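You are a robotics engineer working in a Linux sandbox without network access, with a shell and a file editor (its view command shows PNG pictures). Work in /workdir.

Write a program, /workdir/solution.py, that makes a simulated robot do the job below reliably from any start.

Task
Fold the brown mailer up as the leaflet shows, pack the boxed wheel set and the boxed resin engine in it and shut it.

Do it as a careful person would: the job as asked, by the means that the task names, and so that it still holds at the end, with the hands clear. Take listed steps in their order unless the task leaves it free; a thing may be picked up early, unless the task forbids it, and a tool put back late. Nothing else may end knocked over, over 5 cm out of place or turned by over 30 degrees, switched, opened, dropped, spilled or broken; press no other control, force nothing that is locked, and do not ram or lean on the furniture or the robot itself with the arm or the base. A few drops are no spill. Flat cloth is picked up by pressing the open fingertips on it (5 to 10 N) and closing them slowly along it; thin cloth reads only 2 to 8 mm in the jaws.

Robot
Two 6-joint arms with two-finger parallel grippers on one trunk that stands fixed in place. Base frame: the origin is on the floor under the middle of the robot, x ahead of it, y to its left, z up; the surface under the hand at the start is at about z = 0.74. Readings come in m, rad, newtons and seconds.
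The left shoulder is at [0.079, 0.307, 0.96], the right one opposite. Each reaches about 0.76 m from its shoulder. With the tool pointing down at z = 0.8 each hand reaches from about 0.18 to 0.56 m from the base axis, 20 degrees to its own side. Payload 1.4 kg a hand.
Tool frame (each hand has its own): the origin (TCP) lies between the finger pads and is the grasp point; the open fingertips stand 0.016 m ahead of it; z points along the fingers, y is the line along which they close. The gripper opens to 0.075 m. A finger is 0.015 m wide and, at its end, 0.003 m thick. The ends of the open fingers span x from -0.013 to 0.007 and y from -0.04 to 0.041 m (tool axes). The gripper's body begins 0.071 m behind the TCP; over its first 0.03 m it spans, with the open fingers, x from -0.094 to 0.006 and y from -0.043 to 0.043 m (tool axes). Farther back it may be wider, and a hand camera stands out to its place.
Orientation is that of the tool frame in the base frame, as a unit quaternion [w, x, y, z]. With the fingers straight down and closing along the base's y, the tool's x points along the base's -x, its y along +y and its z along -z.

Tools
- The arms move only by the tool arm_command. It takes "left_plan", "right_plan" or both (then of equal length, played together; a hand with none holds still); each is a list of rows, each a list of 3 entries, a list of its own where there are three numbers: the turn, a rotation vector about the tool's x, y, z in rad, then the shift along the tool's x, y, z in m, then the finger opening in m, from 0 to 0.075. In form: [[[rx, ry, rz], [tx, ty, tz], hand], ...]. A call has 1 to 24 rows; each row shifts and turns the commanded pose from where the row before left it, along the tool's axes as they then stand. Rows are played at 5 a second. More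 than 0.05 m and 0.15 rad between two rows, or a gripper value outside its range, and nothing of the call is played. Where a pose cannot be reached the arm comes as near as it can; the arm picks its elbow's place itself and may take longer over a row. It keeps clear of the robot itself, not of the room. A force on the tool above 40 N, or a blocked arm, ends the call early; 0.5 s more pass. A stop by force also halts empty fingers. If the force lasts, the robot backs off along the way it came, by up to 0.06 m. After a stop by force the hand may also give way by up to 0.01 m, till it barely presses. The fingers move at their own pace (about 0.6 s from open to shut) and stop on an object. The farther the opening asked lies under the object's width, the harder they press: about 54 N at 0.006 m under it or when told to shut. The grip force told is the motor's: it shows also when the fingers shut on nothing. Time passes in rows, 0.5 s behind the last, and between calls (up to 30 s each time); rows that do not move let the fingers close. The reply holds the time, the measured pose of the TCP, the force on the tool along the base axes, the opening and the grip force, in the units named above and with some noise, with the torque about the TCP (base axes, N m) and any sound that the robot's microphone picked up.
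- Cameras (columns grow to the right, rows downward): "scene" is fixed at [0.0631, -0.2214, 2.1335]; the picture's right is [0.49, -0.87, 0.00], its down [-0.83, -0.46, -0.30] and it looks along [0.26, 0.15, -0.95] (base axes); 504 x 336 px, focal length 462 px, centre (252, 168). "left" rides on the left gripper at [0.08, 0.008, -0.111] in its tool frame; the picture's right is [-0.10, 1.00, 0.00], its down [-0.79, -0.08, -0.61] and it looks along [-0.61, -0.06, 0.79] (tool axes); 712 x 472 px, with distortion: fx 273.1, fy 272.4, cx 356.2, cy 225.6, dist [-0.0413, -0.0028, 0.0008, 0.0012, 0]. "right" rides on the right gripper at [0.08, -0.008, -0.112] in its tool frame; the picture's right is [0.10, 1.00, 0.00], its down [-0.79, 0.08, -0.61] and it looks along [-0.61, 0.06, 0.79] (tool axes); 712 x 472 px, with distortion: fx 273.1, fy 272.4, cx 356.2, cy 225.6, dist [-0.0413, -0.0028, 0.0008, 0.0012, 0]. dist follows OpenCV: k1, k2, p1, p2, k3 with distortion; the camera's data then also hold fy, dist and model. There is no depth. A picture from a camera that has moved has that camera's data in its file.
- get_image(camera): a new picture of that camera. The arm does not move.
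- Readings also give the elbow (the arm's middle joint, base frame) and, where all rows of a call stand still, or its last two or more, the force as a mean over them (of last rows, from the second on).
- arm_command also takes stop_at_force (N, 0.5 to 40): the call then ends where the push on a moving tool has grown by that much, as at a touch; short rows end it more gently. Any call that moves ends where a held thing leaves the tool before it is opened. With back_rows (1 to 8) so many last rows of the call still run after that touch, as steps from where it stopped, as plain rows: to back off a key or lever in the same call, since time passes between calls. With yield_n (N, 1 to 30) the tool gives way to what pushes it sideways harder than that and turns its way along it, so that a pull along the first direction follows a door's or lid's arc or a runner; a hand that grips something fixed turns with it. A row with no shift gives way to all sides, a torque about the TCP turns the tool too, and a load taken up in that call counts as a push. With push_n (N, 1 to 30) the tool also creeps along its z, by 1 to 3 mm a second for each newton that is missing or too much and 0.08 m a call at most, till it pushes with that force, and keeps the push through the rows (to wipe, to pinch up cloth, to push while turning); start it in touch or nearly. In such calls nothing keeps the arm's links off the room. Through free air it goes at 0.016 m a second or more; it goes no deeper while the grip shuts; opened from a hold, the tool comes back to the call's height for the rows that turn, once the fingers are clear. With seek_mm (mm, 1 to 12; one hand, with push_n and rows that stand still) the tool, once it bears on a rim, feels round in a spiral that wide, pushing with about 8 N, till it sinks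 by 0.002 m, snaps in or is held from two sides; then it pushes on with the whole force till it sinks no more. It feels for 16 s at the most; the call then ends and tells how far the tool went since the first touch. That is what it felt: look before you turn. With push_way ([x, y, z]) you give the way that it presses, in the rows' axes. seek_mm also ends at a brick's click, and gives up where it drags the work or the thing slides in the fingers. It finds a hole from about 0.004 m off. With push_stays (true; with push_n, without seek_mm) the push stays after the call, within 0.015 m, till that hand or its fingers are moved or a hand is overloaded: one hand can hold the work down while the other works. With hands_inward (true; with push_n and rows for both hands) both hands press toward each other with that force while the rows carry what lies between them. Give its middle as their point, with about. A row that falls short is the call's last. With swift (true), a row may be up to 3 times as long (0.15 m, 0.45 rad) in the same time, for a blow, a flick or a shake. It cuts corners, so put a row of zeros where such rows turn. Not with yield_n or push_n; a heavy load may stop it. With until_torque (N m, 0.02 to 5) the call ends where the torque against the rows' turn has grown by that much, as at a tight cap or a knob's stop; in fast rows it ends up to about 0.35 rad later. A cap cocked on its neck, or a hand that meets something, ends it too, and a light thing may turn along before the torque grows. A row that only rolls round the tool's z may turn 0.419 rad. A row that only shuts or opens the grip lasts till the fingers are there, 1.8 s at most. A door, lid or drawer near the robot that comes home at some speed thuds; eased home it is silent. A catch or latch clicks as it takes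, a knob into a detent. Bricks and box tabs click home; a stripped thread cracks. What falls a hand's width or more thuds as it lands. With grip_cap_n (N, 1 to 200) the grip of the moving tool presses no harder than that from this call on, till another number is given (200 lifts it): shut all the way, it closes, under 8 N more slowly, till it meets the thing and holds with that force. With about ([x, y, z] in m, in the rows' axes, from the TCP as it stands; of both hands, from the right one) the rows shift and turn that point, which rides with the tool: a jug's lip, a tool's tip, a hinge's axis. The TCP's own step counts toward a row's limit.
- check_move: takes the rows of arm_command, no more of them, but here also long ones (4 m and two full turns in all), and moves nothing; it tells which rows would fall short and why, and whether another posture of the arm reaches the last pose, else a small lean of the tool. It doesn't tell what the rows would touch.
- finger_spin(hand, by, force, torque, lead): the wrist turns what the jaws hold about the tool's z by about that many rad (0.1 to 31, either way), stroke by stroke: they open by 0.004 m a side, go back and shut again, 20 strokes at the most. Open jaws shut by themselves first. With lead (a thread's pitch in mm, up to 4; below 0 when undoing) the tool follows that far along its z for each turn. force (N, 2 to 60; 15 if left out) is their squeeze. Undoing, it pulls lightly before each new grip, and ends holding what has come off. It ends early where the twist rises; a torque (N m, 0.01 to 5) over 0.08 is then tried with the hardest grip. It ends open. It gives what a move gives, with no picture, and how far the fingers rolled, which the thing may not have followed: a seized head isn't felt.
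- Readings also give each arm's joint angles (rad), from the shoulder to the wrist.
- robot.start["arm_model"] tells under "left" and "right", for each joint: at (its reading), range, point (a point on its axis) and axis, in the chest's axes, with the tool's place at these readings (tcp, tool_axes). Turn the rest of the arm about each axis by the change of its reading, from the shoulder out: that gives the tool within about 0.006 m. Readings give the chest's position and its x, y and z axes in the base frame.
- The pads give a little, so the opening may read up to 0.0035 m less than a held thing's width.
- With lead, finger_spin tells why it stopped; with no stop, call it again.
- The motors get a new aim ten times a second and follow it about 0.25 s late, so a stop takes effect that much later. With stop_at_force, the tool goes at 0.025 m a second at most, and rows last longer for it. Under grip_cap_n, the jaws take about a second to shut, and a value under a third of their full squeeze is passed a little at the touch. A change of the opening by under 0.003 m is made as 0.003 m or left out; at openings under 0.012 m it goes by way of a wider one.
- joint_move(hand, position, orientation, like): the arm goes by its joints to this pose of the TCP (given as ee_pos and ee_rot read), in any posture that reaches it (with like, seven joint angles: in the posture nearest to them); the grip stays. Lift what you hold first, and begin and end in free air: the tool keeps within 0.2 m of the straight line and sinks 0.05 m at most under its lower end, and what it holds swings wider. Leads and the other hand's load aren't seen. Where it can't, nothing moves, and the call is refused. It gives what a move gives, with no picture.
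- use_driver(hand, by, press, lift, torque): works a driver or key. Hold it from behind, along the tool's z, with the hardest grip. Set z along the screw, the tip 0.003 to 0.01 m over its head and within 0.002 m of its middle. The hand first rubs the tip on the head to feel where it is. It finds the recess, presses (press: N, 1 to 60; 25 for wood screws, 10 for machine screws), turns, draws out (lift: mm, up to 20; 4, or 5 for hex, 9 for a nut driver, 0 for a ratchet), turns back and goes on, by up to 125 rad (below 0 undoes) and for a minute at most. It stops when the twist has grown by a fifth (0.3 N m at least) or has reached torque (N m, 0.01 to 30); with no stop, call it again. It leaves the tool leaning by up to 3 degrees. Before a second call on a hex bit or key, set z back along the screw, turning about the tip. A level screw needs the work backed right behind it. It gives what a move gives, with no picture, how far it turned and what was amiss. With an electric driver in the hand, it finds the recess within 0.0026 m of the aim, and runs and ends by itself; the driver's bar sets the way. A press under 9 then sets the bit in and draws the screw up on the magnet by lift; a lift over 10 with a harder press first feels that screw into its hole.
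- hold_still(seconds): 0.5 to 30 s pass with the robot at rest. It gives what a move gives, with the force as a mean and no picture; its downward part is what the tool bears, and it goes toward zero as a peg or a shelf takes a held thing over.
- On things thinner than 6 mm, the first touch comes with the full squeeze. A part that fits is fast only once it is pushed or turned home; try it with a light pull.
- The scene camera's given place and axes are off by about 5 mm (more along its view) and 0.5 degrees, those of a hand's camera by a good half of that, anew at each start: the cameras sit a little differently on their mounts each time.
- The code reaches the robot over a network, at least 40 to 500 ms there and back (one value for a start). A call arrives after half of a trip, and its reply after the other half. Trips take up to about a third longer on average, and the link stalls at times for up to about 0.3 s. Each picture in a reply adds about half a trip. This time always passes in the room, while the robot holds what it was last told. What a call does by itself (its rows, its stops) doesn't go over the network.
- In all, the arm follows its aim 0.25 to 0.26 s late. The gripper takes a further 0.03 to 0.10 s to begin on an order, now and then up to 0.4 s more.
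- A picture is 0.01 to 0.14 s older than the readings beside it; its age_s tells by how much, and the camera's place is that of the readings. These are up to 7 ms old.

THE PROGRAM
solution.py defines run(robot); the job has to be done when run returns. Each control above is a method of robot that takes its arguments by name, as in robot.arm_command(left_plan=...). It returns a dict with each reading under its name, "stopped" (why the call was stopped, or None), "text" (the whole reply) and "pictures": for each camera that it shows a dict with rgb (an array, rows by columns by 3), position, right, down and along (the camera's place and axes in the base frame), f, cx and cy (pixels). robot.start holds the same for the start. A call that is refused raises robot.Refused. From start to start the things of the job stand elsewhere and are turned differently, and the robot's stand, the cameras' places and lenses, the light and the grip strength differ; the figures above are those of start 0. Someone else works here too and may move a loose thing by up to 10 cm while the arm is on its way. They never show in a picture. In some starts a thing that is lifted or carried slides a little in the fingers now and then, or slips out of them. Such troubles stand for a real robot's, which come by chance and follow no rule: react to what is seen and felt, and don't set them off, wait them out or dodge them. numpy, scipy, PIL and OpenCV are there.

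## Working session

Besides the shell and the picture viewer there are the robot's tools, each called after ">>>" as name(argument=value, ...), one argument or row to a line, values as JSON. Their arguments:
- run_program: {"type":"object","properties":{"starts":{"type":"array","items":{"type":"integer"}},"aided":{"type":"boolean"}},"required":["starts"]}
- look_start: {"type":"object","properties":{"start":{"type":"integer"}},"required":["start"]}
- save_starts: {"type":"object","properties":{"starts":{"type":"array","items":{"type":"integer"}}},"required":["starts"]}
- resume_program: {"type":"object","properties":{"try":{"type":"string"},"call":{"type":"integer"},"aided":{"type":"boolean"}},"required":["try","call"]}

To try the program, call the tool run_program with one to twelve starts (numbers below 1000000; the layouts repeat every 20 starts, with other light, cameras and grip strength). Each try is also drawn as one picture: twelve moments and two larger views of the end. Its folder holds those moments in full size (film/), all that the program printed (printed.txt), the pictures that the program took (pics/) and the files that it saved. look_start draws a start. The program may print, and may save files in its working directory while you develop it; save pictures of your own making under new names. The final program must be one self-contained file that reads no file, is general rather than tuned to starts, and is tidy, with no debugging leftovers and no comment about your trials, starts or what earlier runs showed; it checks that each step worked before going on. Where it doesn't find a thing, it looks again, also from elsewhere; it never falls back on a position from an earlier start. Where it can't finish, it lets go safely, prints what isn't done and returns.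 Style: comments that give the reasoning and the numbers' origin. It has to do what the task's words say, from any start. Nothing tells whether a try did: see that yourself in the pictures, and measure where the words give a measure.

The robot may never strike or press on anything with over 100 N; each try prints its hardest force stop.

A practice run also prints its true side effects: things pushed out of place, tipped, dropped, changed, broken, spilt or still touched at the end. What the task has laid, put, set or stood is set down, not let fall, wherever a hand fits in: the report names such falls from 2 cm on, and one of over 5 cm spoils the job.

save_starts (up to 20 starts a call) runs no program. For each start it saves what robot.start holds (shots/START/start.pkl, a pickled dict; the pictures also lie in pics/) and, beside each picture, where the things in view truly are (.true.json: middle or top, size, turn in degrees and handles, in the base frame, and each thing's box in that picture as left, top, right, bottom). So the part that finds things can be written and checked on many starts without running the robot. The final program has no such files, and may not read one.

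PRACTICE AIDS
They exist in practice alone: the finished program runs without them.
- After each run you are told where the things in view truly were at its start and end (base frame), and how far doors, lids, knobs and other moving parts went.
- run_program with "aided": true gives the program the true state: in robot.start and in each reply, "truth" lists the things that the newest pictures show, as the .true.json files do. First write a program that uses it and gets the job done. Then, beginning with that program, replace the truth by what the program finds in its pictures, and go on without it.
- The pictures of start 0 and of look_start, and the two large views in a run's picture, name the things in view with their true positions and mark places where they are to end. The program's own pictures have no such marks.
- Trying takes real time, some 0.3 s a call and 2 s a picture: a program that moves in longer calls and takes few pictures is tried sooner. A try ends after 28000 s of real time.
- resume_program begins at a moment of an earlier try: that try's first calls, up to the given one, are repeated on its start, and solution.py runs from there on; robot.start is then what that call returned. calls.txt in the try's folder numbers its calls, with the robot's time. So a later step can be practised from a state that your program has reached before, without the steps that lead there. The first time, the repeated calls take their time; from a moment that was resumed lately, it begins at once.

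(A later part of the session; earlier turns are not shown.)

>>> run_program(
  starts=[23,25,27,28,30,31],
  aided=true,
)

```text
start 23: the program ran to its end; ended at 1159 s after 518 calls; force stops 0; side effects: none; picture: runs/093_start23/film.png
truly, at the start (base frame, m): brown mailer middle [0.384, -0.044, 0.741], turned -118.0 degrees; boxed wheel set middle [0.58, 0.222, 0.749], turned -167.0 degrees; brown mailer inside top [0.387, -0.046, 0.743], turned -118.0 degrees; boxed resin engine middle [0.573, -0.329, 0.749], turned 27.0 degrees; brown mailer right inner wall middle [0.293, -0.216, 0.741], turned to 0.0 degrees (shut 90.0, open 0.0); brown mailer right wall top middle [0.309, -0.186, 0.741], turned to 0.0 degrees (shut 90.0, open 0.0); brown mailer left front ear middle [0.361, 0.098, 0.741], turned to -0.0 degrees (shut 90.0, open 0.0); brown mailer right back ear middle [0.407, -0.186, 0.741], turned to 0.0 degrees (shut 90.0, open 0.0); brown mailer right lid wing middle [0.489, -0.219, 0.741], turned to 0.0 degrees (shut 90.0, open 0.0); brown mailer left inner wall middle [0.474, 0.128, 0.741], turned to 0.0 degrees (shut 90.0, open 0.0); folded blue t-shirt middle [0.61, 0.653, 0.771], turned -89.0 degrees; brown mailer right outer wall middle [0.325, -0.155, 0.741], turned to -0.0 degrees (shut 90.0, open 0.0)
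truly, at the end (base frame, m): brown mailer middle [0.42, 0.213, 0.741], turned -100.0 degrees; boxed wheel set middle [0.455, 0.345, 0.749], turned -167.0 degrees; brown mailer inside top [0.424, 0.212, 0.743], turned -100.0 degrees; boxed resin engine middle [0.573, -0.329, 0.749], turned 27.0 degrees; brown mailer tuck flap middle [0.48, 0.203, 0.942], turned to -0.0 degrees (shut 90.0, open 0.0); brown mailer left lid wing middle [0.501, 0.305, 0.86], turned to -14.1 degrees (shut 90.0, open 0.0); brown mailer left wall top middle [0.435, 0.302, 0.805], turned to 81.6 degrees (shut 90.0, open 0.0); brown mailer lid middle [0.478, 0.203, 0.859], turned to -0.5 degrees (shut 90.0, open 0.0); brown mailer left front ear middle [0.404, 0.307, 0.772], turned to 89.5 degrees (shut 90.0, open 0.0); brown mailer left inner wall middle [0.434, 0.298, 0.775], turned to 97.7 degrees (shut 90.0, open 0.0); brown mailer left outer wall middle [0.436, 0.305, 0.773], turned to 89.6 degrees (shut 90.0, open 0.0); brown mailer front wall middle [0.364, 0.223, 0.773], turned to 90.2 degrees (shut 90.0, open 0.0); brown mailer right lid wing middle [0.458, 0.1, 0.86], turned to 3.3 degrees (shut 90.0, open 0.0); brown mailer back wall middle [0.476, 0.203, 0.773], turned to 89.1 degrees (shut 90.0, open 0.0); brown mailer right inner wall middle [0.391, 0.045, 0.779], turned to 55.9 degrees (shut 90.0, open 0.0); brown mailer right front ear middle [0.369, 0.119, 0.772], turned to 62.6 degrees (shut 90.0, open 0.0)
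truly, parts that move: brown mailer right inner wall turns from 90 (shut) to 0 (open) degrees: 0 at the start, 0 to 133 on the way, 55.9 at the end; brown mailer right wall top turns from 90 (shut) to 0 (open) degrees: 0 at the start, -1.5 to 69.9 on the way, 13.3 at the end; brown mailer left front ear turns from 90 (shut) to 0 (open) degrees: -0 at the start, -2 to 115.2 on the way, 89.5 at the end; brown mailer right back ear turns from 90 (shut) to 0 (open) degrees: 0 at the start, -4.3 to 136.8 on the way, 66.8 at the end; brown mailer right lid wing turns from 90 (shut) to 0 (open) degrees: 0 at the start, -14.8 to 4.8 on the way, 3.3 at the end; brown mailer left inner wall turns from 90 (shut) to 0 (open) degrees: 0 at the start, -0.1 to 132.5 on the way, 97.7 at the end; brown mailer right outer wall turns from 90 (shut) to 0 (open) degrees: -0 at the start, -0 to 107.9 on the way, 4.1 at the end; brown mailer right front ear turns from 90 (shut) to 0 (open) degrees: -0 at the start, -2 to 140.6 on the way, 62.6 at the end
EXC

start 25: the program ran to its end; ended at 1041 s after 503 calls; force stops 0; side effects: none; picture: runs/093_start25/film.png
truly, at the start (base frame, m): brown mailer middle [0.344, -0.164, 0.741], turned -91.0 degrees; boxed wheel set middle [0.575, 0.11, 0.749], turned 26.0 degrees; brown mailer inside top [0.348, -0.164, 0.743], turned -91.0 degrees; boxed resin engine middle [0.493, -0.431, 0.749], turned 103.0 degrees; brown mailer right inner wall middle [0.341, -0.358, 0.741], turned to 0.0 degrees (shut 90.0, open 0.0); folded blue t-shirt middle [0.56, 0.553, 0.771], turned -89.0 degrees; brown mailer right wall top middle [0.341, -0.324, 0.741], turned to 0.0 degrees (shut 90.0, open 0.0); folded blue t-shirt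 middle [0.563, 0.557, 0.75], turned -91.0 degrees; brown mailer right front ear middle [0.255, -0.278, 0.741], turned to -0.0 degrees (shut 90.0, open 0.0); brown mailer right outer wall middle [0.342, -0.289, 0.741], turned to -0.0 degrees (shut 90.0, open 0.0); brown mailer left inner wall middle [0.346, 0.03, 0.741], turned to 0.0 degrees (shut 90.0, open 0.0); brown mailer right back ear middle [0.429, -0.28, 0.741], turned to 0.0 degrees (shut 90.0, open 0.0); brown mailer left wall top middle [0.346, -0.004, 0.741], turned to 0.0 degrees (shut 90.0, open 0.0)
truly, at the end (base frame, m): brown mailer middle [0.444, 0.18, 0.741], turned -103.0 degrees; boxed wheel set middle [0.451, 0.344, 0.749], turned 27.0 degrees; brown mailer inside top [0.448, 0.179, 0.743], turned -103.0 degrees; boxed resin engine middle [0.493, -0.431, 0.749], turned 103.0 degrees; brown mailer tuck flap middle [0.496, 0.169, 0.942], turned to 0.0 degrees (shut 90.0, open 0.0); brown mailer left lid wing middle [0.525, 0.269, 0.86], turned to -11.1 degrees (shut 90.0, open 0.0); brown mailer left wall top middle [0.464, 0.268, 0.805], turned to 80.7 degrees (shut 90.0, open 0.0); brown mailer lid middle [0.498, 0.168, 0.859], turned to 0.6 degrees (shut 90.0, open 0.0); brown mailer left inner wall middle [0.463, 0.264, 0.775], turned to 98.6 degrees (shut 90.0, open 0.0); brown mailer left outer wall middle [0.465, 0.271, 0.773], turned to 89.6 degrees (shut 90.0, open 0.0); brown mailer front wall middle [0.39, 0.192, 0.773], turned to 91.0 degrees (shut 90.0, open 0.0); brown mailer right lid wing middle [0.473, 0.066, 0.86], turned to 3.3 degrees (shut 90.0, open 0.0); brown mailer right inner wall middle [0.41, 0.026, 0.78], turned to 65.7 degrees (shut 90.0, open 0.0); brown mailer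 back wall middle [0.499, 0.168, 0.773], turned to 90.7 degrees (shut 90.0, open 0.0); brown mailer right wall top middle [0.41, 0.025, 0.747], turned to 28.3 degrees (shut 90.0, open 0.0); brown mailer right front ear middle [0.389, 0.087, 0.771], turned to 59.4 degrees (shut 90.0, open 0.0)
truly, parts that move: brown mailer right inner wall turns from 90 (shut) to 0 (open) degrees: 0 at the start, 0 to 141.7 on the way, 65.7 at the end; brown mailer right wall top turns from 90 (shut) to 0 (open) degrees: 0 at the start, -6.4 to 77 on the way, 28.3 at the end; brown mailer right front ear turns from 90 (shut) to 0 (open) degrees: -0 at the start, -15.8 to 148.3 on the way, 59.4 at the end; brown mailer right outer wall turns from 90 (shut) to 0 (open) degrees: -0 at the start, -0.8 to 109.3 on the way, 3.4 at the end; brown mailer left inner wall turns from 90 (shut) to 0 (open) degrees: 0 at the start, 0 to 139.1 on the way, 98.6 at the end; brown mailer right back ear turns from 90 (shut) to 0 (open) degrees: 0 at the start, -3.6 to 141 on the way, 63 at the end; brown mailer left wall top turns from 90 (shut) to 0 (open) degrees: 0 at the start, -1.2 to 82.3 on the way, 80.7 at the end; brown mailer front wall turns from 90 (shut) to 0 (open) degrees: 0 at the start, 0 to 142.3 on the way, 91 at the end
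EXC

start 27: the program ran to its end; ended at 1243 s after 561 calls; force stops 0; side effects: none; picture: runs/093_start27/film.png
truly, at the start (base frame, m): brown mailer middle [0.302, 0.084, 0.741], turned -103.0 degrees; boxed wheel set middle [0.571, 0.209, 0.749], turned -21.0 degrees; brown mailer inside top [0.306, 0.083, 0.743], turned -103.0 degrees; boxed resin engine middle [0.51, -0.314, 0.749], turned -120.0 degrees; brown mailer right inner wall middle [0.258, -0.105, 0.741], turned to 0.0 degrees (shut 90.0, open 0.0); brown mailer right wall top middle [0.266, -0.072, 0.741], turned to 0.0 degrees (shut 90.0, open 0.0); brown mailer right back ear middle [0.36, -0.048, 0.741], turned to 0.0 degrees (shut 90.0, open 0.0); brown mailer right outer wall middle [0.274, -0.038, 0.741], turned to -0.0 degrees (shut 90.0, open 0.0); brown mailer left wall top middle [0.338, 0.24, 0.741], turned to 0.0 degrees (shut 90.0, open 0.0); brown mailer left outer wall middle [0.33, 0.206, 0.741], turned to -0.0 degrees (shut 90.0, open 0.0); brown mailer left inner wall middle [0.346, 0.273, 0.741], turned to 0.0 degrees (shut 90.0, open 0.0); brown mailer left back ear middle [0.413, 0.176, 0.741], turned to 0.0 degrees (shut 90.0, open 0.0); brown mailer right lid wing middle [0.448, -0.058, 0.741], turned to 0.0 degrees (shut 90.0, open 0.0); brown mailer left front ear middle [0.244, 0.216, 0.741], turned to -0.0 degrees (shut 90.0, open 0.0); brown mailer right front ear middle [0.192, -0.008, 0.741], turned to -0.0 degrees (shut 90.0, open 0.0); brown mailer left lid wing middle [0.496, 0.147, 0.741], turned to 0.0 degrees (shut 90.0, open 0.0)
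truly, at the end (base frame, m): brown mailer middle [0.447, 0.0, 0.741], turned -90.0 degrees; boxed wheel set middle [0.436, 0.039, 0.752], turned 0.0 degrees; boxed resin engine middle [0.432, -0.03, 0.752], turned -178.0 degrees; brown mailer right lid wing middle [0.444, -0.08, 0.817], turned to 94.4 degrees (shut 90.0, open 0.0); brown mailer left lid wing middle [0.444, 0.081, 0.817], turned to 92.5 degrees (shut 90.0, open 0.0); brown mailer right wall top middle [0.447, -0.09, 0.804], turned to 93.4 degrees (shut 90.0, open 0.0); brown mailer left wall top middle [0.447, 0.091, 0.804], turned to 93.4 degrees (shut 90.0, open 0.0); brown mailer tuck flap middle [0.388, 0.0, 0.856], turned to 61.1 degrees (shut 90.0, open 0.0); brown mailer right outer wall middle [0.447, -0.093, 0.773], turned to 89.6 degrees (shut 90.0, open 0.0); brown mailer left outer wall middle [0.447, 0.094, 0.773], turned to 89.6 degrees (shut 90.0, open 0.0); brown mailer right inner wall middle [0.447, -0.086, 0.773], turned to 85.9 degrees (shut 90.0, open 0.0); brown mailer left inner wall middle [0.447, 0.087, 0.773], turned to 85.9 degrees (shut 90.0, open 0.0); brown mailer lid middle [0.458, 0.0, 0.836], turned to 53.5 degrees (shut 90.0, open 0.0); brown mailer front wall middle [0.391, 0.0, 0.773], turned to 90.9 degrees (shut 90.0, open 0.0); mailer leaflet middle [0.761, -0.073, 0.873], turned -93.0 degrees
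truly, parts that move: brown mailer right inner wall turns from 90 (shut) to 0 (open) degrees: 0 at the start, -0.1 to 135.9 on the way, 85.9 at the end; brown mailer right wall top turns from 90 (shut) to 0 (open) degrees: 0 at the start, -1.7 to 94.9 on the way, 93.4 at the end; brown mailer right back ear turns from 90 (shut) to 0 (open) degrees: 0 at the start, -4.1 to 145.7 on the way, 89.5 at the end; brown mailer right outer wall turns from 90 (shut) to 0 (open) degrees: -0 at the start, -0.5 to 110.8 on the way, 89.6 at the end; brown mailer left wall top turns from 90 (shut) to 0 (open) degrees: 0 at the start, -1.4 to 94.9 on the way, 93.4 at the end; brown mailer left outer wall turns from 90 (shut) to 0 (open) degrees: -0 at the start, -0.1 to 94.1 on the way, 89.6 at the end; brown mailer left inner wall turns from 90 (shut) to 0 (open) degrees: 0 at the start, -0.1 to 138.4 on the way, 85.9 at the end; brown mailer left back ear turns from 90 (shut) to 0 (open) degrees: 0 at the start, -9 to 115.5 on the way, 89.5 at the end
EXC

start 28: the program ran to its end; ended at 969 s after 432 calls; force stops 2, the hardest at 41 N; side effects: none; picture: runs/093_start28/film.png
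truly, at the start (base frame, m): brown mailer middle [0.254, -0.043, 0.741], turned -76.0 degrees; boxed wheel set middle [0.387, 0.225, 0.749], turned 115.0 degrees; brown mailer inside top [0.258, -0.042, 0.743], turned -76.0 degrees; boxed resin engine middle [0.441, -0.203, 0.749], turned -78.0 degrees; brown mailer left back ear middle [0.309, 0.09, 0.741], turned to 0.0 degrees (shut 90.0, open 0.0); brown mailer right wall top middle [0.294, -0.198, 0.741], turned to 0.0 degrees (shut 90.0, open 0.0); brown mailer right inner wall middle [0.303, -0.231, 0.741], turned to 0.0 degrees (shut 90.0, open 0.0); brown mailer right outer wall middle [0.286, -0.164, 0.741], turned to -0.0 degrees (shut 90.0, open 0.0); brown mailer right back ear middle [0.367, -0.133, 0.741], turned to 0.0 degrees (shut 90.0, open 0.0); brown mailer left lid wing middle [0.397, 0.103, 0.741], turned to 0.0 degrees (shut 90.0, open 0.0); brown mailer left outer wall middle [0.223, 0.078, 0.741], turned to -0.0 degrees (shut 90.0, open 0.0); brown mailer back wall middle [0.34, -0.021, 0.741], turned to -0.0 degrees (shut 90.0, open 0.0); brown mailer left wall top middle [0.214, 0.112, 0.741], turned to 0.0 degrees (shut 90.0, open 0.0); brown mailer lid middle [0.423, 0.001, 0.741], turned to -0.0 degrees (shut 90.0, open 0.0); brown mailer left inner wall middle [0.206, 0.145, 0.741], turned to 0.0 degrees (shut 90.0, open 0.0); brown mailer right front ear middle [0.199, -0.176, 0.741], turned to -0.0 degrees (shut 90.0, open 0.0)
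truly, at the end (base frame, m): brown mailer middle [0.406, 0.008, 0.741], turned -92.0 degrees; boxed wheel set middle [0.457, 0.362, 0.749], turned 117.0 degrees; brown mailer inside top [0.41, 0.008, 0.743], turned -92.0 degrees; boxed resin engine middle [0.462, -0.344, 0.749], turned -84.0 degrees; brown mailer right lid wing middle [0.442, -0.089, 0.86], turned to 55.1 degrees (shut 90.0, open 0.0); brown mailer left lid wing middle [0.472, 0.11, 0.86], turned to -10.6 degrees (shut 90.0, open 0.0); brown mailer left wall top middle [0.409, 0.098, 0.805], turned to 79.7 degrees (shut 90.0, open 0.0); brown mailer tuck flap middle [0.466, 0.006, 0.942], turned to -0.0 degrees (shut 90.0, open 0.0); brown mailer right front ear middle [0.37, -0.087, 0.772], turned to 74.9 degrees (shut 90.0, open 0.0); brown mailer right inner wall middle [0.399, -0.18, 0.773], turned to 11.5 degrees (shut 90.0, open 0.0); brown mailer left outer wall middle [0.409, 0.101, 0.773], turned to 89.6 degrees (shut 90.0, open 0.0); brown mailer left inner wall middle [0.409, 0.094, 0.775], turned to 99.6 degrees (shut 90.0, open 0.0); brown mailer right wall top middle [0.4, -0.15, 0.756], turned to 7.9 degrees (shut 90.0, open 0.0); brown mailer lid middle [0.464, 0.006, 0.859], turned to -1.1 degrees (shut 90.0, open 0.0); brown mailer right back ear middle [0.435, -0.089, 0.772], turned to 75.7 degrees (shut 90.0, open 0.0); brown mailer right outer wall middle [0.401, -0.116, 0.748], turned to 11.8 degrees (shut 90.0, open 0.0)
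truly, parts that move: brown mailer left back ear turns from 90 (shut) to 0 (open) degrees: 0 at the start, -9.4 to 115.7 on the way, 89.5 at the end; brown mailer right wall top turns from 90 (shut) to 0 (open) degrees: 0 at the start, -1.2 to 24.3 on the way, 7.9 at the end; brown mailer right inner wall turns from 90 (shut) to 0 (open) degrees: 0 at the start, -0.1 to 58.3 on the way, 11.5 at the end; brown mailer right outer wall turns from 90 (shut) to 0 (open) degrees: -0 at the start, -0.1 to 109.2 on the way, 11.8 at the end; brown mailer right back ear turns from 90 (shut) to 0 (open) degrees: 0 at the start, -4.9 to 142.2 on the way, 75.7 at the end; brown mailer left lid wing turns from 90 (shut) to 0 (open) degrees: 0 at the start, -24.5 to 0.1 on the way, -10.6 at the end; brown mailer left outer wall turns from 90 (shut) to 0 (open) degrees: -0 at the start, -0.6 to 94.6 on the way, 89.6 at the end; brown mailer back wall turns from 90 (shut) to 0 (open) degrees: -0 at the start, -0 to 90.4 on the way, 89.6 at the end
EXC

start 30: the program ran to its end; ended at 226 s after 138 calls; force stops 0; side effects: none; picture: runs/093_start30/film.png
truly, at the start (base frame, m): brown mailer middle [0.276, -0.022, 0.741], turned -89.0 degrees; boxed wheel set middle [0.388, 0.24, 0.749], turned -169.0 degrees; brown mailer inside top [0.28, -0.022, 0.743], turned -89.0 degrees; boxed resin engine middle [0.477, -0.295, 0.749], turned -16.0 degrees; brown mailer left wall top middle [0.274, 0.138, 0.741], turned to 0.0 degrees (shut 90.0, open 0.0); brown mailer left outer wall middle [0.274, 0.103, 0.741], turned to -0.0 degrees (shut 90.0, open 0.0); brown mailer left inner wall middle [0.273, 0.172, 0.741], turned to 0.0 degrees (shut 90.0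, open 0.0); brown mailer left back ear middle [0.361, 0.095, 0.741], turned to 0.0 degrees (shut 90.0, open 0.0); brown mailer left front ear middle [0.188, 0.092, 0.741], turned to -0.0 degrees (shut 90.0, open 0.0); brown mailer left lid wing middle [0.449, 0.086, 0.741], turned to 0.0 degrees (shut 90.0, open 0.0); brown mailer back wall middle [0.364, -0.02, 0.741], turned to -0.0 degrees (shut 90.0, open 0.0); brown mailer front wall middle [0.188, -0.023, 0.741], turned to 0.0 degrees (shut 90.0, open 0.0); brown mailer lid middle [0.45, -0.019, 0.741], turned to -0.0 degrees (shut 90.0, open 0.0); brown mailer tuck flap middle [0.533, -0.018, 0.741], turned to -0.0 degrees (shut 90.0, open 0.0); brown mailer right back ear middle [0.364, -0.135, 0.741], turned to 0.0 degrees (shut 90.0, open 0.0); brown mailer right inner wall middle [0.279, -0.216, 0.741], turned to 0.0 degrees (shut 90.0, open 0.0)
truly, at the end (base frame, m): brown mailer middle [0.275, -0.02, 0.742], turned -89.0 degrees; boxed wheel set middle [0.451, 0.342, 0.749], turned -169.0 degrees; brown mailer inside top [0.279, -0.02, 0.743], turned -89.0 degrees; boxed resin engine middle [0.445, -0.341, 0.749], turned -16.0 degrees; brown mailer right wall top middle [0.279, -0.18, 0.742], turned to -0.0 degrees (shut 90.0, open 0.0); brown mailer right outer wall middle [0.278, -0.145, 0.742], turned to 0.0 degrees (shut 90.0, open 0.0); brown mailer left wall top middle [0.271, 0.14, 0.742], turned to -0.0 degrees (shut 90.0, open 0.0); brown mailer left outer wall middle [0.272, 0.105, 0.742], turned to 0.0 degrees (shut 90.0, open 0.0); brown mailer right inner wall middle [0.28, -0.214, 0.742], turned to 0.0 degrees (shut 90.0, open 0.0); brown mailer left inner wall middle [0.27, 0.174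, 0.742], turned to -0.0 degrees (shut 90.0, open 0.0); brown mailer right front ear middle [0.192, -0.137, 0.742], turned to 0.0 degrees (shut 90.0, open 0.0); brown mailer left front ear middle [0.186, 0.093, 0.742], turned to 0.0 degrees (shut 90.0, open 0.0); brown mailer left back ear middle [0.359, 0.094, 0.753], turned to 26.6 degrees (shut 90.0, open 0.0); brown mailer right back ear middle [0.365, -0.133, 0.742], turned to 0.0 degrees (shut 90.0, open 0.0); brown mailer front wall middle [0.188, -0.022, 0.742], turned to -0.0 degrees (shut 90.0, open 0.0); brown mailer back wall middle [0.363, -0.018, 0.742], turned to -0.0 degrees (shut 90.0, open 0.0)
truly, parts that move: brown mailer left wall top turns from 90 (shut) to 0 (open) degrees: 0 at the start, 0 to 0 on the way, -0 at the end; brown mailer left outer wall turns from 90 (shut) to 0 (open) degrees: -0 at the start, -0 to -0 on the way, 0 at the end; brown mailer left inner wall turns from 90 (shut) to 0 (open) degrees: 0 at the start, 0 to 0 on the way, -0 at the end; brown mailer left back ear turns from 90 (shut) to 0 (open) degrees: 0 at the start, 0 to 57.3 on the way, 26.6 at the end; brown mailer left front ear turns from 90 (shut) to 0 (open) degrees: -0 at the start, -0 to -0 on the way, 0 at the end; brown mailer left lid wing turns from 90 (shut) to 0 (open) degrees: 0 at the start, 0 to 0.1 on the way, 0.1 at the end; brown mailer back wall turns from 90 (shut) to 0 (open) degrees: -0 at the start, -0 to -0 on the way, -0 at the end; brown mailer front wall turns from 90 (shut) to 0 (open) degrees: 0 at the start, 0 to 0 on the way, -0 at the end
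EXC

start 31: the program ran to its end; ended at 1023 s after 420 calls; force stops 2, the hardest at 40 N; side effects: none; picture: runs/093_start31/film.png
truly, at the start (base frame, m): brown mailer middle [0.315, 0.055, 0.741], turned -100.0 degrees; boxed wheel set middle [0.482, 0.265, 0.749], turned -141.0 degrees; brown mailer inside top [0.319, 0.055, 0.743], turned -100.0 degrees; boxed resin engine middle [0.568, -0.283, 0.749], turned 60.0 degrees; brown mailer left outer wall middle [0.336, 0.179, 0.741], turned to -0.0 degrees (shut 90.0, open 0.0); brown mailer left wall top middle [0.342, 0.213, 0.741], turned to 0.0 degrees (shut 90.0, open 0.0); brown mailer left inner wall middle [0.347, 0.247, 0.741], turned to 0.0 degrees (shut 90.0, open 0.0); brown mailer left back ear middle [0.42, 0.154, 0.741], turned to 0.0 degrees (shut 90.0, open 0.0); brown mailer left front ear middle [0.249, 0.183, 0.741], turned to -0.0 degrees (shut 90.0, open 0.0); brown mailer back wall middle [0.402, 0.041, 0.741], turned to -0.0 degrees (shut 90.0, open 0.0); brown mailer left lid wing middle [0.505, 0.13, 0.741], turned to 0.0 degrees (shut 90.0, open 0.0); brown mailer front wall middle [0.228, 0.07, 0.741], turned to 0.0 degrees (shut 90.0, open 0.0); brown mailer lid middle [0.487, 0.026, 0.741], turned to -0.0 degrees (shut 90.0, open 0.0); brown mailer right outer wall middle [0.294, -0.068, 0.741], turned to -0.0 degrees (shut 90.0, open 0.0); brown mailer right back ear middle [0.381, -0.072, 0.741], turned to 0.0 degrees (shut 90.0, open 0.0); brown mailer right front ear middle [0.21, -0.043, 0.741], turned to -0.0 degrees (shut 90.0, open 0.0)
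truly, at the end (base frame, m): brown mailer middle [0.403, 0.012, 0.741], turned -90.0 degrees; boxed wheel set middle [0.455, 0.349, 0.749], turned -140.0 degrees; brown mailer inside top [0.407, 0.012, 0.743], turned -90.0 degrees; boxed resin engine middle [0.453, -0.337, 0.749], turned 59.0 degrees; brown mailer right lid wing middle [0.442, -0.082, 0.861], turned to 59.7 degrees (shut 90.0, open 0.0); brown mailer left lid wing middle [0.471, 0.116, 0.859], turned to -17.6 degrees (shut 90.0, open 0.0); brown mailer right inner wall middle [0.401, -0.162, 0.798], turned to 25.5 degrees (shut 90.0, open 0.0); brown mailer left wall top middle [0.403, 0.103, 0.804], turned to 91.4 degrees (shut 90.0, open 0.0); brown mailer tuck flap middle [0.466, 0.012, 0.942], turned to -0.0 degrees (shut 90.0, open 0.0); brown mailer right front ear middle [0.369, -0.082, 0.772], turned to 79.5 degrees (shut 90.0, open 0.0); brown mailer right wall top middle [0.402, -0.141, 0.771], turned to 2.8 degrees (shut 90.0, open 0.0); brown mailer left outer wall middle [0.403, 0.106, 0.773], turned to 89.5 degrees (shut 90.0, open 0.0); brown mailer left inner wall middle [0.403, 0.099, 0.773], turned to 88.0 degrees (shut 90.0, open 0.0); brown mailer right outer wall middle [0.402, -0.109, 0.755], turned to 26.0 degrees (shut 90.0, open 0.0); brown mailer lid middle [0.463, 0.012, 0.859], turned to -0.6 degrees (shut 90.0, open 0.0); brown mailer right back ear middle [0.435, -0.082, 0.772], turned to 79.8 degrees (shut 90.0, open 0.0)
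truly, parts that move: brown mailer left outer wall turns from 90 (shut) to 0 (open) degrees: -0 at the start, -0.1 to 94.4 on the way, 89.5 at the end; brown mailer left wall top turns from 90 (shut) to 0 (open) degrees: 0 at the start, -1.4 to 92.9 on the way, 91.4 at the end; brown mailer left inner wall turns from 90 (shut) to 0 (open) degrees: 0 at the start, -0.1 to 138 on the way, 88 at the end; brown mailer left back ear turns from 90 (shut) to 0 (open) degrees: 0 at the start, -9 to 115.3 on the way, 89.5 at the end; brown mailer left front ear turns from 90 (shut) to 0 (open) degrees: -0 at the start, -12.7 to 114.9 on the way, 89.5 at the end; brown mailer back wall turns from 90 (shut) to 0 (open) degrees: -0 at the start, -0.1 to 92.8 on the way, 88.4 at the end; brown mailer left lid wing turns from 90 (shut) to 0 (open) degrees: 0 at the start, -35.4 to 0.1 on the way, -17.6 at the end; brown mailer front wall turns from 90 (shut) to 0 (open) degrees: 0 at the start, 0 to 141 on the way, 88.2 at the end
EXC
```

```bash
cd /workdir; cat dev/steps.py; for s in 30 28 31; do echo == $s; python3 dev/steps.py 093_start$s | cut -c1-200; done
```

```text
import sys,glob,re,time
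print(time.strftime('%T'))
for d in sorted(glob.glob(f'/workdir/runs/{sys.argv[1]}*')):
    print('==',d[14:]); out=[]; prev={}
    for l in open(d+'/log.txt').read().split('\n'):
        if l.startswith('STEP'): out.append(re.sub(r'\b(the|of|off|table|within|over|wall|lid(?= t=\d+ ))\b ','',l[5:])+':')
        elif not out: continue
        elif l.startswith('  M'):
            m,a=l[4:].split(')',1); a=dict(x.split('=') for x in a.split('|')[0].split())
            out[-1]+=' '+m.replace(' ','')+')'+' '.join(k+v for k,v in a.items() if abs(int(v)-int(prev.get(k,0)))>3)+('|'+l.split('|')[1] if '|' in l else ''); prev=a
        elif l.startswith('TROUBLE'): out[-1]+=' !'+l[8:90]
        elif l.startswith('[('): out[-1]+=' END '+l[-(70 if 'Failure' in l else 250):]
        elif l.startswith('  item'): out[-1]+=l[6:].replace(', ',',')
        elif re.match(r'\d+ .*\{',l):
            t=l[l.index('{'):]; k='short' if 'reach' in t else 'lost' if 'held thing' in t else 'click' if 'click' in t else t[:70]
            if '['+k not in out[-1]: out[-1]+=' [%s %s]'%(k,l.split()[0])
    print('\n'.join(o for o in out[-int(sys.argv[2]) if len(sys.argv)>2 else 0:] if 'bring' not in o or 'END' in o or '!' in o))
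== 30
03:51:34
== 093_start30
56 raise an ear back t=79: !a pose is out of reach (276,-18,1,1,0)
65 raise an ear back t=95: (275,-19,1,1,0)lbe20
75 raise an ear back t=115: !a pose is out of reach (275,-19,1,1,0)lbe25
84 raise an ear back t=131: !a pose is out of reach (275,-19,1,1,0)
93 raise an ear back t=147: !a pose is out of reach (275,-20,1,1,0)
102 raise an ear back t=162: !a pose is out of reach (275,-21,1,1,0)
111 raise an ear back t=178: !a pose is out of reach (275,-20,1,1,0)
120 raise an ear back t=194: !a pose is out of reach (275,-21,1,1,0)
129 raise an ear back t=210: !a pose is out of reach (275,-20,1,1,0) END tep', 'raise Failure(what)')] Failure('raise an ear of the back wall')
== 28
03:51:34
== 093_start28
77 raise an ear back t=129: (279,-7,1,2,0)lbe20
87 raise an ear back t=152: [lost 92] (279,-8,1,2,0)lbe27
98 raise an ear back t=177: (279,-6,1,2,0)lbe49
108 raise back t=200: (276,-3,1,2,0)B28
119 raise back t=227: (267,-1,1,-4,0)B39
143 lift left side t=273: (364,0,1,-4,0)li23
153 lift right side t=296: (364,0,1,-4,0)ri23
163 tip front up t=319: (363,0,0,-4,0)F13
173 tip front up t=343: (362,0,0,-4,0)F32
183 stand front up t=367: (373,-4,0,2,0)F49
195 stand front up t=399: (373,-4,1,2,0)F83 lfe-8 rfe-8
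207 fold left front ear t=431: (373,-4,1,2,0)lfe66
221 fold right front ear t=468: (373,-4,1,3,0)rfe66
247 stand back up t=522: (397,1,1,1,0)B78 lbe66 lw-11 rw8
265 fold right back ear t=573: (397,1,1,1,0)rbe66 rw21
279 raise right side t=607: (397,1,0,0,0)F72 B68 rfe71 ro48
293 raise left side t=645: (397,1,0,0,0)lfe70 lo48
307 bend right side in t=682: (398,2,0,1,0)F65 B58 lfe66 rfe84 rbe80 ro60 ri28
318 roll left side ears t=712: (398,0,0,1,0)lfe98 lbe97 lo94 lt11 li53 (399,-2,0,0,0)F90 lfe90 lbe91 lo90 (399,-5,1,1,0)B90 L-5 lt57 li122 rbe86 ro45 [click 356] (405,-1,0,3,0)lt80 li99
363 roll right side ears t=812: (402,70,0,3,0)ro66 rw49 (402,144,0,0,0)ri11 [lost 397] (416,215,0,-10,0)rfe74 rbe76 ro10 rt8 rw55
412 roll right side ears t=926: [{'stopped': 'stopped in row 5 (right hand): the force on the tool pass 417] !a move ended early: stopped in row 5 (right hand): the force on the tool passed it (404,6,
422 roll right side ears t=948: [{'stopped': 'stopped in row 3 (right hand): the force on the tool pass 427] !a move ended early: stopped in row 3 (right hand): the force on the tool passed it (406,8,
== 31
03:51:34
== 093_start31
65 raise an ear back t=122: (323,26,1,-5,0)lbe21
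75 raise an ear back t=148: (323,27,1,-5,0)lbe41
85 raise an ear back t=174: (323,27,1,-5,0)lbe61
98 raise back t=205: (319,29,1,-4,0)B23
109 raise back t=232: (314,32,0,-4,0)B45 lbe48 lw-4
133 lift left side t=283: (376,14,1,-3,0)li21
143 lift right side t=308: (375,13,1,-3,0)ri23
153 tip front up t=333: (374,12,0,-4,0)F6
163 tip front up t=357: (373,12,0,-4,0)F26
173 stand front up t=382: (382,8,0,2,0)F50
185 stand front up t=417: (382,8,1,2,0)F81
197 fold left front ear t=451: (382,8,1,2,0)lfe65
211 fold right front ear t=490: (382,7,1,2,0)rfe66
237 stand back up t=548: (398,5,1,2,0)B78 lbe65 lw-18 rw7
255 fold right back ear t=602: (397,5,1,1,0)rbe66 rw56
269 raise right side t=638: (398,5,0,2,0)F71 B68 rfe71 ro49
283 raise left side t=678: (398,5,0,1,0)lfe70 lo49
297 bend right side in t=718: (398,5,0,2,0)F65 B58 lfe65 rfe84 rbe80 ro60 ri28
308 roll left side ears t=749: (398,4,0,2,0)lfe98 lbe97 lo94 lt11 li52 (399,1,0,2,0)F90 lfe90 lbe91 lo90 li56 rw50 (399,-3,2,3,1)B85 lt57 li122 ro44 [click 346] (401,-4,0,5,0)lt92 li88
353 roll right side ears t=858: (397,57,0,6,0)rbe87 ro69 ri20 rw57 (397,119,0,1,0)ri25 [lost 387] (403,191,0,-3,0)rfe77 rbe78 ro18
401 roll right side ears t=977: [{'stopped': 'stopped in row 12 (right hand): the force on the tool pas 405] !a move ended early: stopped in row 12 (right hand): the force on the tool passed i (404,8,
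410 roll right side ears t=998: [{'stopped': 'stopped in row 8 (right hand): the force on the tool pass 415] !a move ended early: stopped in row 8 (right hand): the force on the tool passed it (403,12
```

```bash
cd /workdir; for s in 23 25; do python3 dev/steps.py 093_start$s 12 | cut -c1-260; done;  python3 dev/steps.py 093_start27 24 | cut -c1-300
```

```text
03:52:03
== 093_start23
252 fold right front ear t=530: (374,-1,1,0,0)rfe66
278 stand back up t=586: (394,-1,1,2,0)B77 lbe64 lw-14 rw4
296 fold right back ear t=636: (393,-1,1,2,0)rbe66
310 raise right side t=670: (394,-2,0,2,0)F68 B67 rfe69 ro48
324 raise left side t=708: (394,-1,0,2,0)lo49
338 bend right side in t=746: (394,-1,0,2,0)F62 B57 rfe79 rbe78 ro59 ri28
349 roll left side ears t=776: (394,-1,0,2,0)lfe98 lbe97 lo94 lt11 li53 (395,-4,0,2,0)F86 lfe90 lbe91 lo90 li57 rfe84 ro54 [lost 372] (395,-7,2,2,1)B90 lt57 li122 rfe80 rbe87 ro45 [click 388] (398,-6,0,4,0)lt83 li97
395 roll right side ears t=878: (399,-4,0,4,0)rfe90 rbe90 ro90 rt12 ri56 (403,9,2,7,1)rt36 ri132 (407,-5,0,6,0)rfe86 ro60 ri78
432 roll right side ears t=962: (409,15,0,5,0)ro72 (432,80,0,-4,0)rfe81 rbe83 ro31 rt28 [lost 465] (456,141,0,-15,0)rfe63 rbe65 ro3 rt11
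480 roll right side ears t=1070: (407,81,0,-3,0)F86 B87 ro14 rt19 (404,152,1,-2,0)ro5 rt14 ri72 [lost 514] (420,213,0,-10,0)ri56 END , 'raise Failure(what)')] Failure('roll the right side over the ears')
03:52:03
== 093_start25
254 stand back up t=498: (389,0,1,4,0)B77 lbe65 lw-11 rw4
282 fold right back ear t=560: (397,-2,1,2,0)B77 rbe65
296 raise right side t=592: (396,-2,0,1,0)F71 B66 rfe70 ro48
310 raise left side t=627: (397,-1,0,1,0)lfe69 lo48
324 bend right side in t=663: (397,-1,0,1,0)F65 B57 lfe65 rfe84 rbe79 ro60 ri28
335 roll left side ears t=691: (398,-2,0,2,0)lfe98 lbe97 lo94 lt11 li53 (399,-4,0,2,0)F90 lfe90 lbe91 lo90 (398,-8,1,2,0)B91 L-5 lt56 li123 rbe87 ro46 [click 373] (403,-5,0,5,0)lt81 li98
380 roll right side ears t=785: (403,-2,0,5,0)rfe90 rbe90 ro90 rt13 ri59 (406,11,2,8,1)rt36 ri132 (410,-3,0,6,0)rfe86 ro60 ri77
417 roll right side ears t=863: (413,17,0,6,0)ro72 (425,49,0,9,0)rfe113 ro88 rt-5 ri125 (433,29,0,7,0)rfe88 ro60 rt41 ri77
464 roll right side ears t=958: (408,21,1,0,0)ro75 rt37 ri83 [lost 474] (421,93,0,-5,0)rbe82 ro34 (444,180,0,-13,0)rfe59 rbe63 ro3 rt28 ri66 END , 'raise Failure(what)')] Failure('roll the right side over the ears')
03:52:03
== 093_start27
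167 tip front up t=331: (383,1,0,0,0)F30
177 stand front up t=354: (383,1,1,0,0)F81
189 fold left front ear t=386: (383,1,1,0,0)lfe66
203 fold right front ear t=422: (383,1,1,0,0)rfe65
227 stand back up t=473: (400,2,1,0,0)B77 lbe64 lw-11 rw7
245 fold right back ear t=524: (400,2,1,0,0)rbe66
259 raise right side t=557: (401,2,0,1,0)F71 B67 rfe70 ro49
273 raise left side t=594: (401,2,0,1,0)lfe69 lo48
287 bend right side in t=632: (401,3,0,1,0)F65 B57 lfe65 rfe85 rbe82 ro61 ri28
298 roll left side ears t=661: (402,2,0,1,0)lfe98 lbe96 lo93 lt11 li54 (403,1,0,1,0)F90 lfe90 lbe91 li58 (402,-3,1,1,1)F86 B90 L-5 lt57 li122 rbe86 ro47 [click 336] (406,1,0,4,0)lt79 li100
343 roll right side ears t=761: (406,4,0,4,0)rfe90 rbe90 ro90 rt12 ri57 (414,19,2,7,1)rt38 ri131 [click 365] (420,12,0,4,0)rt94 ri86 (421,12,0,4,0)lt94 li86
393 pack t=877: wheel (471,344,0,-20,0) (398,2,0,1,0) wheel (400,35,3,1,0)
412 pack t=910: resin (510,-314,0,-120,0) (399,1,0,1,0) resin (396,-31,3,-180,0)
431 crease left wing lid t=945: (399,2,0,1,0)lw62
448 crease right wing lid t=989: (397,1,0,1,0)rw63
465 crease tuck flap t=1032: (395,2,0,1,0)T54
482 fold tuck flap in t=1073: (395,1,0,1,0)T76
490 fold right wing in t=1094: (394,2,0,1,0)rw94
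503 fold left wing in t=1124: (393,1,0,1,0)lw93
516 shut lid t=1154: (448,2,0,2,0)L43
535 shut lid t=1188: (446,1,0,2,0)L53 T62
549 shut lid t=1216: (447,0,0,0,0) END ck, "left"'), ('step', 'raise Failure(what)')] Failure('shut the lid')
```

```bash
cd /workdir; cat dev/part.sh; sh dev/part.sh 093_start23 362 431 170 | grep -v " pic "
```

```text
# part.sh RUN FROM TO
cd /workdir; awk -v a=$2 -v b=$3 '$1+0>=a && $1+0<=b && !($2=="pic" && NF==3)' runs/$1*/log.txt | cut -c1-${4:-150}
362  R -27,92,33 F0.5,0.0,-4.3 g2/59 lt=13 rfe=91 li=56 lo=90 lfe=90 lbe=91 F=90 
363  R -28,80,33|-28,106,33 F0.4,-0.0,0.0 g26/0 rfe=85 F=88 
364  R -22,79,113|-22,105,113 F0.2,-0.0,-0.3 g26/0 M=(395,-4,0,2,0) F=87 
365  R -59,146,200 F-0.1,-0.3,0.2 lt=12 li=57 F=86 rfe=84 
368  R 27,92,92|31,117,89 F0.1,0.2,0.1 g26/0  
369  R 44,84,52|48,109,50 F-0.2,-0.1,-0.5 g26/0 ro=52 ri=26 
370  R 46,96,49 F-0.2,-0.1,0.2 g2/59 M=(395,-5,1,2,0) rfe=83 
371  R 20,89,35 F-0.8,0.2,-4.6 g2/59 M=(395,-5,0,2,0) lt=11 rbe=90 rfe=82 lbe=90 B~89 
372  L 3,76,47|3,89,42 F1.1,-2.4,-4.5 g14/42 M=(396,-8,1,3,0) lt=27 li=132 rbe=91 rfe=81 {'stopped': 'stopped in row 10 (left hand): the held thing left the tool; the com
373  L 3,76,46|3,89,41 F0.7,-2.1,-3.8 g14/42 R 20,91,34 F-1.6,0.1,-4.1 g2/59 M=(396,-7,1,2,0) lt=28 rfe=82 
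374  L 2,79,44|2,90,42 F-0.7,-0.6,-4.1 g11/59 M=(395,-7,1,2,0) lt=43 li=127 
375  R 21,76,36|20,101,36 F0.5,0.1,-0.8 g26/0 M=(395,-6,11,2,6) lt=56 rbe=86 li=123 ro=41 rfe=80 
376  R 4,78,96|4,104,95 F-0.2,0.3,0.9 g26/0 M=(395,-6,12,2,7) lt=57 li=122 ro=45 rbe=87 
377  L 1,81,42|1,89,42 F-0.8,0.0,-3.7 g8/47 M=(395,-8,2,2,1) 
378  R -61,146,198 F0.1,0.2,1.0 M=(395,-7,2,2,1) F=84 B=90 L=-3 
381  R -5,-30,79|-5,-20,69 F0.2,0.3,0.3 g14/1 lt=58 rbe=86 
382  R -5,-76,20|-5,-66,9 F0.3,-0.2,0.2 g14/0 M=(398,-6,1,4,0) 
383  R -6,-75,12|-6,-66,2 F-0.0,0.4,-9.0 g13/0  
384  R -6,-84,21|-6,-66,2 F0.4,0.4,-9.5 g26/0 M=(399,-6,1,4,0) 
385  L -25,83,84 F0.1,-0.0,0.4 M=(399,-6,0,4,0) li=120 lt=57 L=-2 
386  L -27,84,65 F0.2,0.2,-9.6 li=116 lt=63 F=83 
387  R -6,-86,23|-6,-67,2 F0.2,0.8,-9.3 g28/0  
388  L -32,86,59 F-0.2,0.9,-21.5 li=100 lt=80 {'heard': 'click, click'}
389  L -34,87,56 F-0.6,1.4,-23.1 li=97 lt=83 F=87 rfe=83 
390  L -34,86,116 F0.0,0.2,-0.0 li=96 lt=84 
391  R -5,-73,16|-5,-66,7 F0.3,-0.1,-0.1 g12/0 M=(398,-6,0,4,0) li=97 lt=83 L=-1 
392  R -3,21,159|-3,29,150 F0.0,0.4,0.2 g12/0  
393  L -59,145,201 F0.2,-0.0,-0.3 R -58,145,202 F-0.0,-0.1,-0.9 ro=46 
396  R -129,406,183 F0.2,-0.2,0.6  
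397  L -11,38,13 F-0.1,0.2,0.7 g4/0  
398  L -13,40,-2 F0.1,-0.2,-14.8 g4/0  
399  R -7,183,82|-7,222,22 F0.1,0.1,0.3 g72/0  
400  R -2,63,81|-1,97,38 F1.2,-2.5,-2.8 g55/0 rt=13 ri=56 ro=90 rfe=90 rbe=90 F=88 
401  L -12,42,128 F-0.2,0.2,0.1 g4/0 M=(399,-5,0,4,0) rt=12 
402  L -59,144,201 F0.1,0.3,-0.2  
405  R 8,67,57|9,83,50 F1.7,-0.6,-6.2 g16/2 M=(402,11,0,6,0) rt=6 ri=133 ro=88 rfe=89 rbe=89 rw=3 L=-2 
406  R 11,72,52|11,81,52 F0.3,0.6,-6.8 g9/59 M=(403,9,1,7,0) rt=34 ri=132 ro=90 rfe=90 rbe=90 rw=4 
407  L -60,143,202 F0.0,0.1,-0.8 M=(403,9,2,7,1) rt=35 
410  L -3,-29,79|-3,-20,68 F-0.6,1.3,1.1 g14/0 rt=37 ri=131 
411  L -5,-78,19|-5,-68,9 F-0.1,0.1,0.0 g14/0 M=(404,8,2,6,1) rt=39 ri=130 
412  L -8,-76,8|-8,-67,-1 F-0.4,1.0,-8.6 g13/0 M=(405,8,2,6,1) rt=40 
413  L -6,-83,21|-6,-63,-1 F0.7,-2.1,-11.2 g30/0 M=(406,6,1,5,0) rt=43 ri=129 
414  R -24,86,86 F0.2,-0.2,-0.5 M=(406,5,0,5,0) ri=126 rt=46 rw=3 
415  R -26,88,66 F0.2,-0.2,-10.1 ri=125 rt=47 
416  L -5,-85,23|-6,-63,-1 F0.8,-2.2,-11.1 g33/0 ri=124 rt=50 
417  R -31,89,60 F-0.1,0.3,-22.8 ri=106 rt=70 
418  L -5,-86,23|-6,-63,-1 F0.7,-2.0,-10.8 g34/0  
419  R -33,89,56 F-0.6,0.9,-24.9  
420  L -5,-87,26|-6,-62,-1 F1.1,-3.3,-11.8 g37/0 L=-3 
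421  R -26,87,64 F0.3,-0.0,-8.1 ri=107 
422  L -5,-87,26|-6,-62,-1 F1.2,-3.5,-11.8 g37/0  
423  R -32,89,58 F-0.4,0.7,-23.6 L=-2 
424  L -5,-87,26|-6,-62,-1 F1.1,-3.4,-11.7 g37/0  
425  R -33,90,56 F-0.8,1.1,-27.6  
426  R -33,89,56 F-0.6,0.9,-23.9  
427  R -30,90,119 F0.3,-0.1,-1.1 ri=113 rt=64 
428  L -4,-72,12|-4,-64,3 F0.6,-1.4,-1.1 g12/0 M=(407,0,0,6,0) ri=106 ro=88 rfe=89 rbe=89 rt=52 L=-1 
429  L -3,22,157|-3,30,148 F-0.4,0.9,0.7 g12/0 M=(407,-5,0,6,0) ri=78 rt=39 rfe=86 ro=60 rbe=87 
430  L -43,210,241 F0.2,-0.1,-0.2 R -56,208,240 F-0.0,-0.2,0.0  
```

```bash
cd /workdir; sh dev/part.sh 093_start27 482 489 170 | grep -v " pic "; sh dev/part.sh 093_start27 516 533 170 | grep -v " pic "; echo; grep -n "STEP\|CKPT" runs/087*/log.txt; sh dev/part.sh 087 378 400 150
```

```text
483  L -88,424,183 F-0.1,-0.4,0.5 R 44,2,222|106,2,255 F0.2,-0.2,0.1 g70/0  
484  R 22,5,153|43,5,159 F1.3,0.1,-6.4 g23/6 M=(395,1,0,1,0) T=133 L=7 B=91 F=90 
485  R 22,5,153|43,5,159 F1.3,0.1,-6.4 g23/6  
486  R -11,6,198|54,6,227 F-0.1,0.1,0.6 g71/0 T=76 L=1 
487  R -11,220,201|53,219,231 F0.7,0.0,-1.1 g71/0  
488  L -50,206,241 F-0.0,0.0,0.3 R -51,212,241 F0.6,-0.7,-1.0  
517  L 26,-1,217|90,-1,247 F-0.6,0.2,0.8 g71/0 R -97,421,182 F-0.0,-0.5,1.2  
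518  L 13,-2,165|48,-2,173 F0.5,-0.1,-3.3 g36/1 wheel=(396,34,3,1,0) T=101 L=5 B=90 
519  L 5,-3,162|40,-3,171 F0.6,-0.4,-8.0 g36/1 T=100 L=8 
520  L -3,-3,158|31,-3,168 F0.4,-1.1,-12.3 g36/2 T=98 L=12 B=91 
521  L -10,-3,154|27,-3,166 F0.6,-1.9,-15.9 g39/1 T=97 L=14 
522  L -19,-2,146|17,-1,162 F2.4,-2.4,-18.1 g39/1 M=(393,1,1,1,0) wheel=(396,34,4,1,0) T=96 L=21 
523  L -36,-1,107|-1,-1,123 F2.1,-0.9,-9.4 g38/0 M=(426,1,1,0,0) wheel=(414,34,4,0,0) resin=(411,-29,3,-178,0) T=76 L=58 B=90 
524  L -46,0,77|-9,0,94 F1.4,-0.1,-2.6 g41/0 M=(434,2,0,1,0) wheel=(421,36,3,1,0) resin=(419,-27,3,-176,0) L=74 B=91 
525  L -43,0,75|-3,1,95 F1.7,-0.3,-2.3 g44/0 M=(439,2,0,1,0) wheel=(426,36,3,1,0) resin=(424,-26,3,-175,0) L=73 
526  L -44,1,71|-1,1,93 F0.9,-0.4,-2.6 g48/0 M=(441,2,0,1,0) wheel=(428,36,3,1,0) resin=(426,-27,3,-175,0) L=74 lw=92 
527  L -57,-1,76|-13,-1,85 F0.6,-0.3,-1.4 g44/0 M=(442,2,0,1,0) wheel=(429,36,3,1,0) resin=(427,-27,3,-175,0) L=68 
528  L -75,-2,73|-14,-2,83 F0.7,-0.2,-0.8 g62/0 M=(447,2,0,2,0) wheel=(434,36,3,2,0) resin=(432,-27,3,-175,0) T=80 L=63 
529  L -76,-1,64|-15,-1,74 F0.5,0.0,0.2 g62/0 T=83 L=65 
530  L -77,-1,59|-16,-0,69 F1.1,-0.2,-0.9 g62/0 M=(448,2,0,2,0) T=85 L=64 
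531  L -120,22,21|-58,23,20 F0.2,-0.0,-0.8 g62/0 wheel=(435,36,3,2,0) T=76 L=43 
532  L -120,23,122|-59,24,121 F0.3,-0.0,-0.5 g62/0  
533  L -50,209,243 F0.5,-0.7,-1.1 R -53,211,243 F1.2,-1.0,-2.3  

12:CKPT tucked 389
26:CKPT end 402
379  L 21,1,211|86,0,240 F0.5,-0.7,1.0 g71/0  
380  L 10,-3,160|44,-3,168 F0.3,-0.2,-2.3 g35/0 T=107 L=7 B=91 
381  L -0,-4,147|34,-4,156 F-0.7,0.1,-2.9 g35/0 T=117 L=12 
382  L -12,-4,139|22,-4,147 F-1.3,0.0,-4.9 g35/1 M=(396,-10,0,0,0) resin=(403,-43,3,3,0) T=118 L=19 
383  L -30,-3,118|8,-3,126 F-1.3,0.1,-5.2 g39/2 resin=(402,-43,3,3,0) T=119 L=35 
384  L -45,-3,98|-7,-3,108 F-0.6,0.4,-3.5 g39/2 M=(395,-10,0,0,0) T=112 L=53 
385  L -46,-2,88|-9,-2,102 F0.0,0.5,-2.4 g40/2 T=114 L=58 
386  L -45,-1,79|-10,-1,98 F0.1,0.5,-1.7 g40/1 M=(397,-9,0,0,0) resin=(403,-42,3,3,0) T=115 L=62 
387  L -47,-1,74|-9,-1,96 F0.9,0.3,-2.4 g43/1 M=(398,-9,0,0,0) resin=(404,-42,3,3,0) T=111 L=64 
388  L -46,-0,73|-5,-0,96 F0.9,0.3,-4.2 g46/1 M=(400,-9,0,0,0) resin=(406,-42,3,3,0) T=109 L=63 
390  L -54,-1,76|-8,-1,87 F-1.3,0.0,-1.8 g46/0 resin=(405,-42,3,3,0) T=104 L=70 
391  L -79,-1,73|-18,-1,83 F-1.0,-0.1,-1.3 g62/0 M=(390,-8,0,1,0) resin=(396,-41,3,4,0) T=103 L=72 
392  L -81,-1,65|-20,-1,75 F-0.5,-0.4,-1.6 g62/0 M=(389,-8,0,1,0) resin=(395,-41,3,4,0) T=99 L=79 
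393  L -82,-1,57|-21,-2,67 F0.1,-0.5,-2.4 g62/0 T=94 L=86 F=89 
394  L -85,-1,50|-23,-1,60 F-0.6,-0.0,-14.1 g63/2 M=(388,-8,0,1,0) T=88 L=91 
396  L -83,-1,61|-21,-1,71 F-0.1,-0.1,0.8 g62/0  
398  L -81,-3,157|-19,-2,168 F-0.2,0.1,1.2 g62/0  
400  L -104,432,182 F0.0,-0.1,0.6  
```

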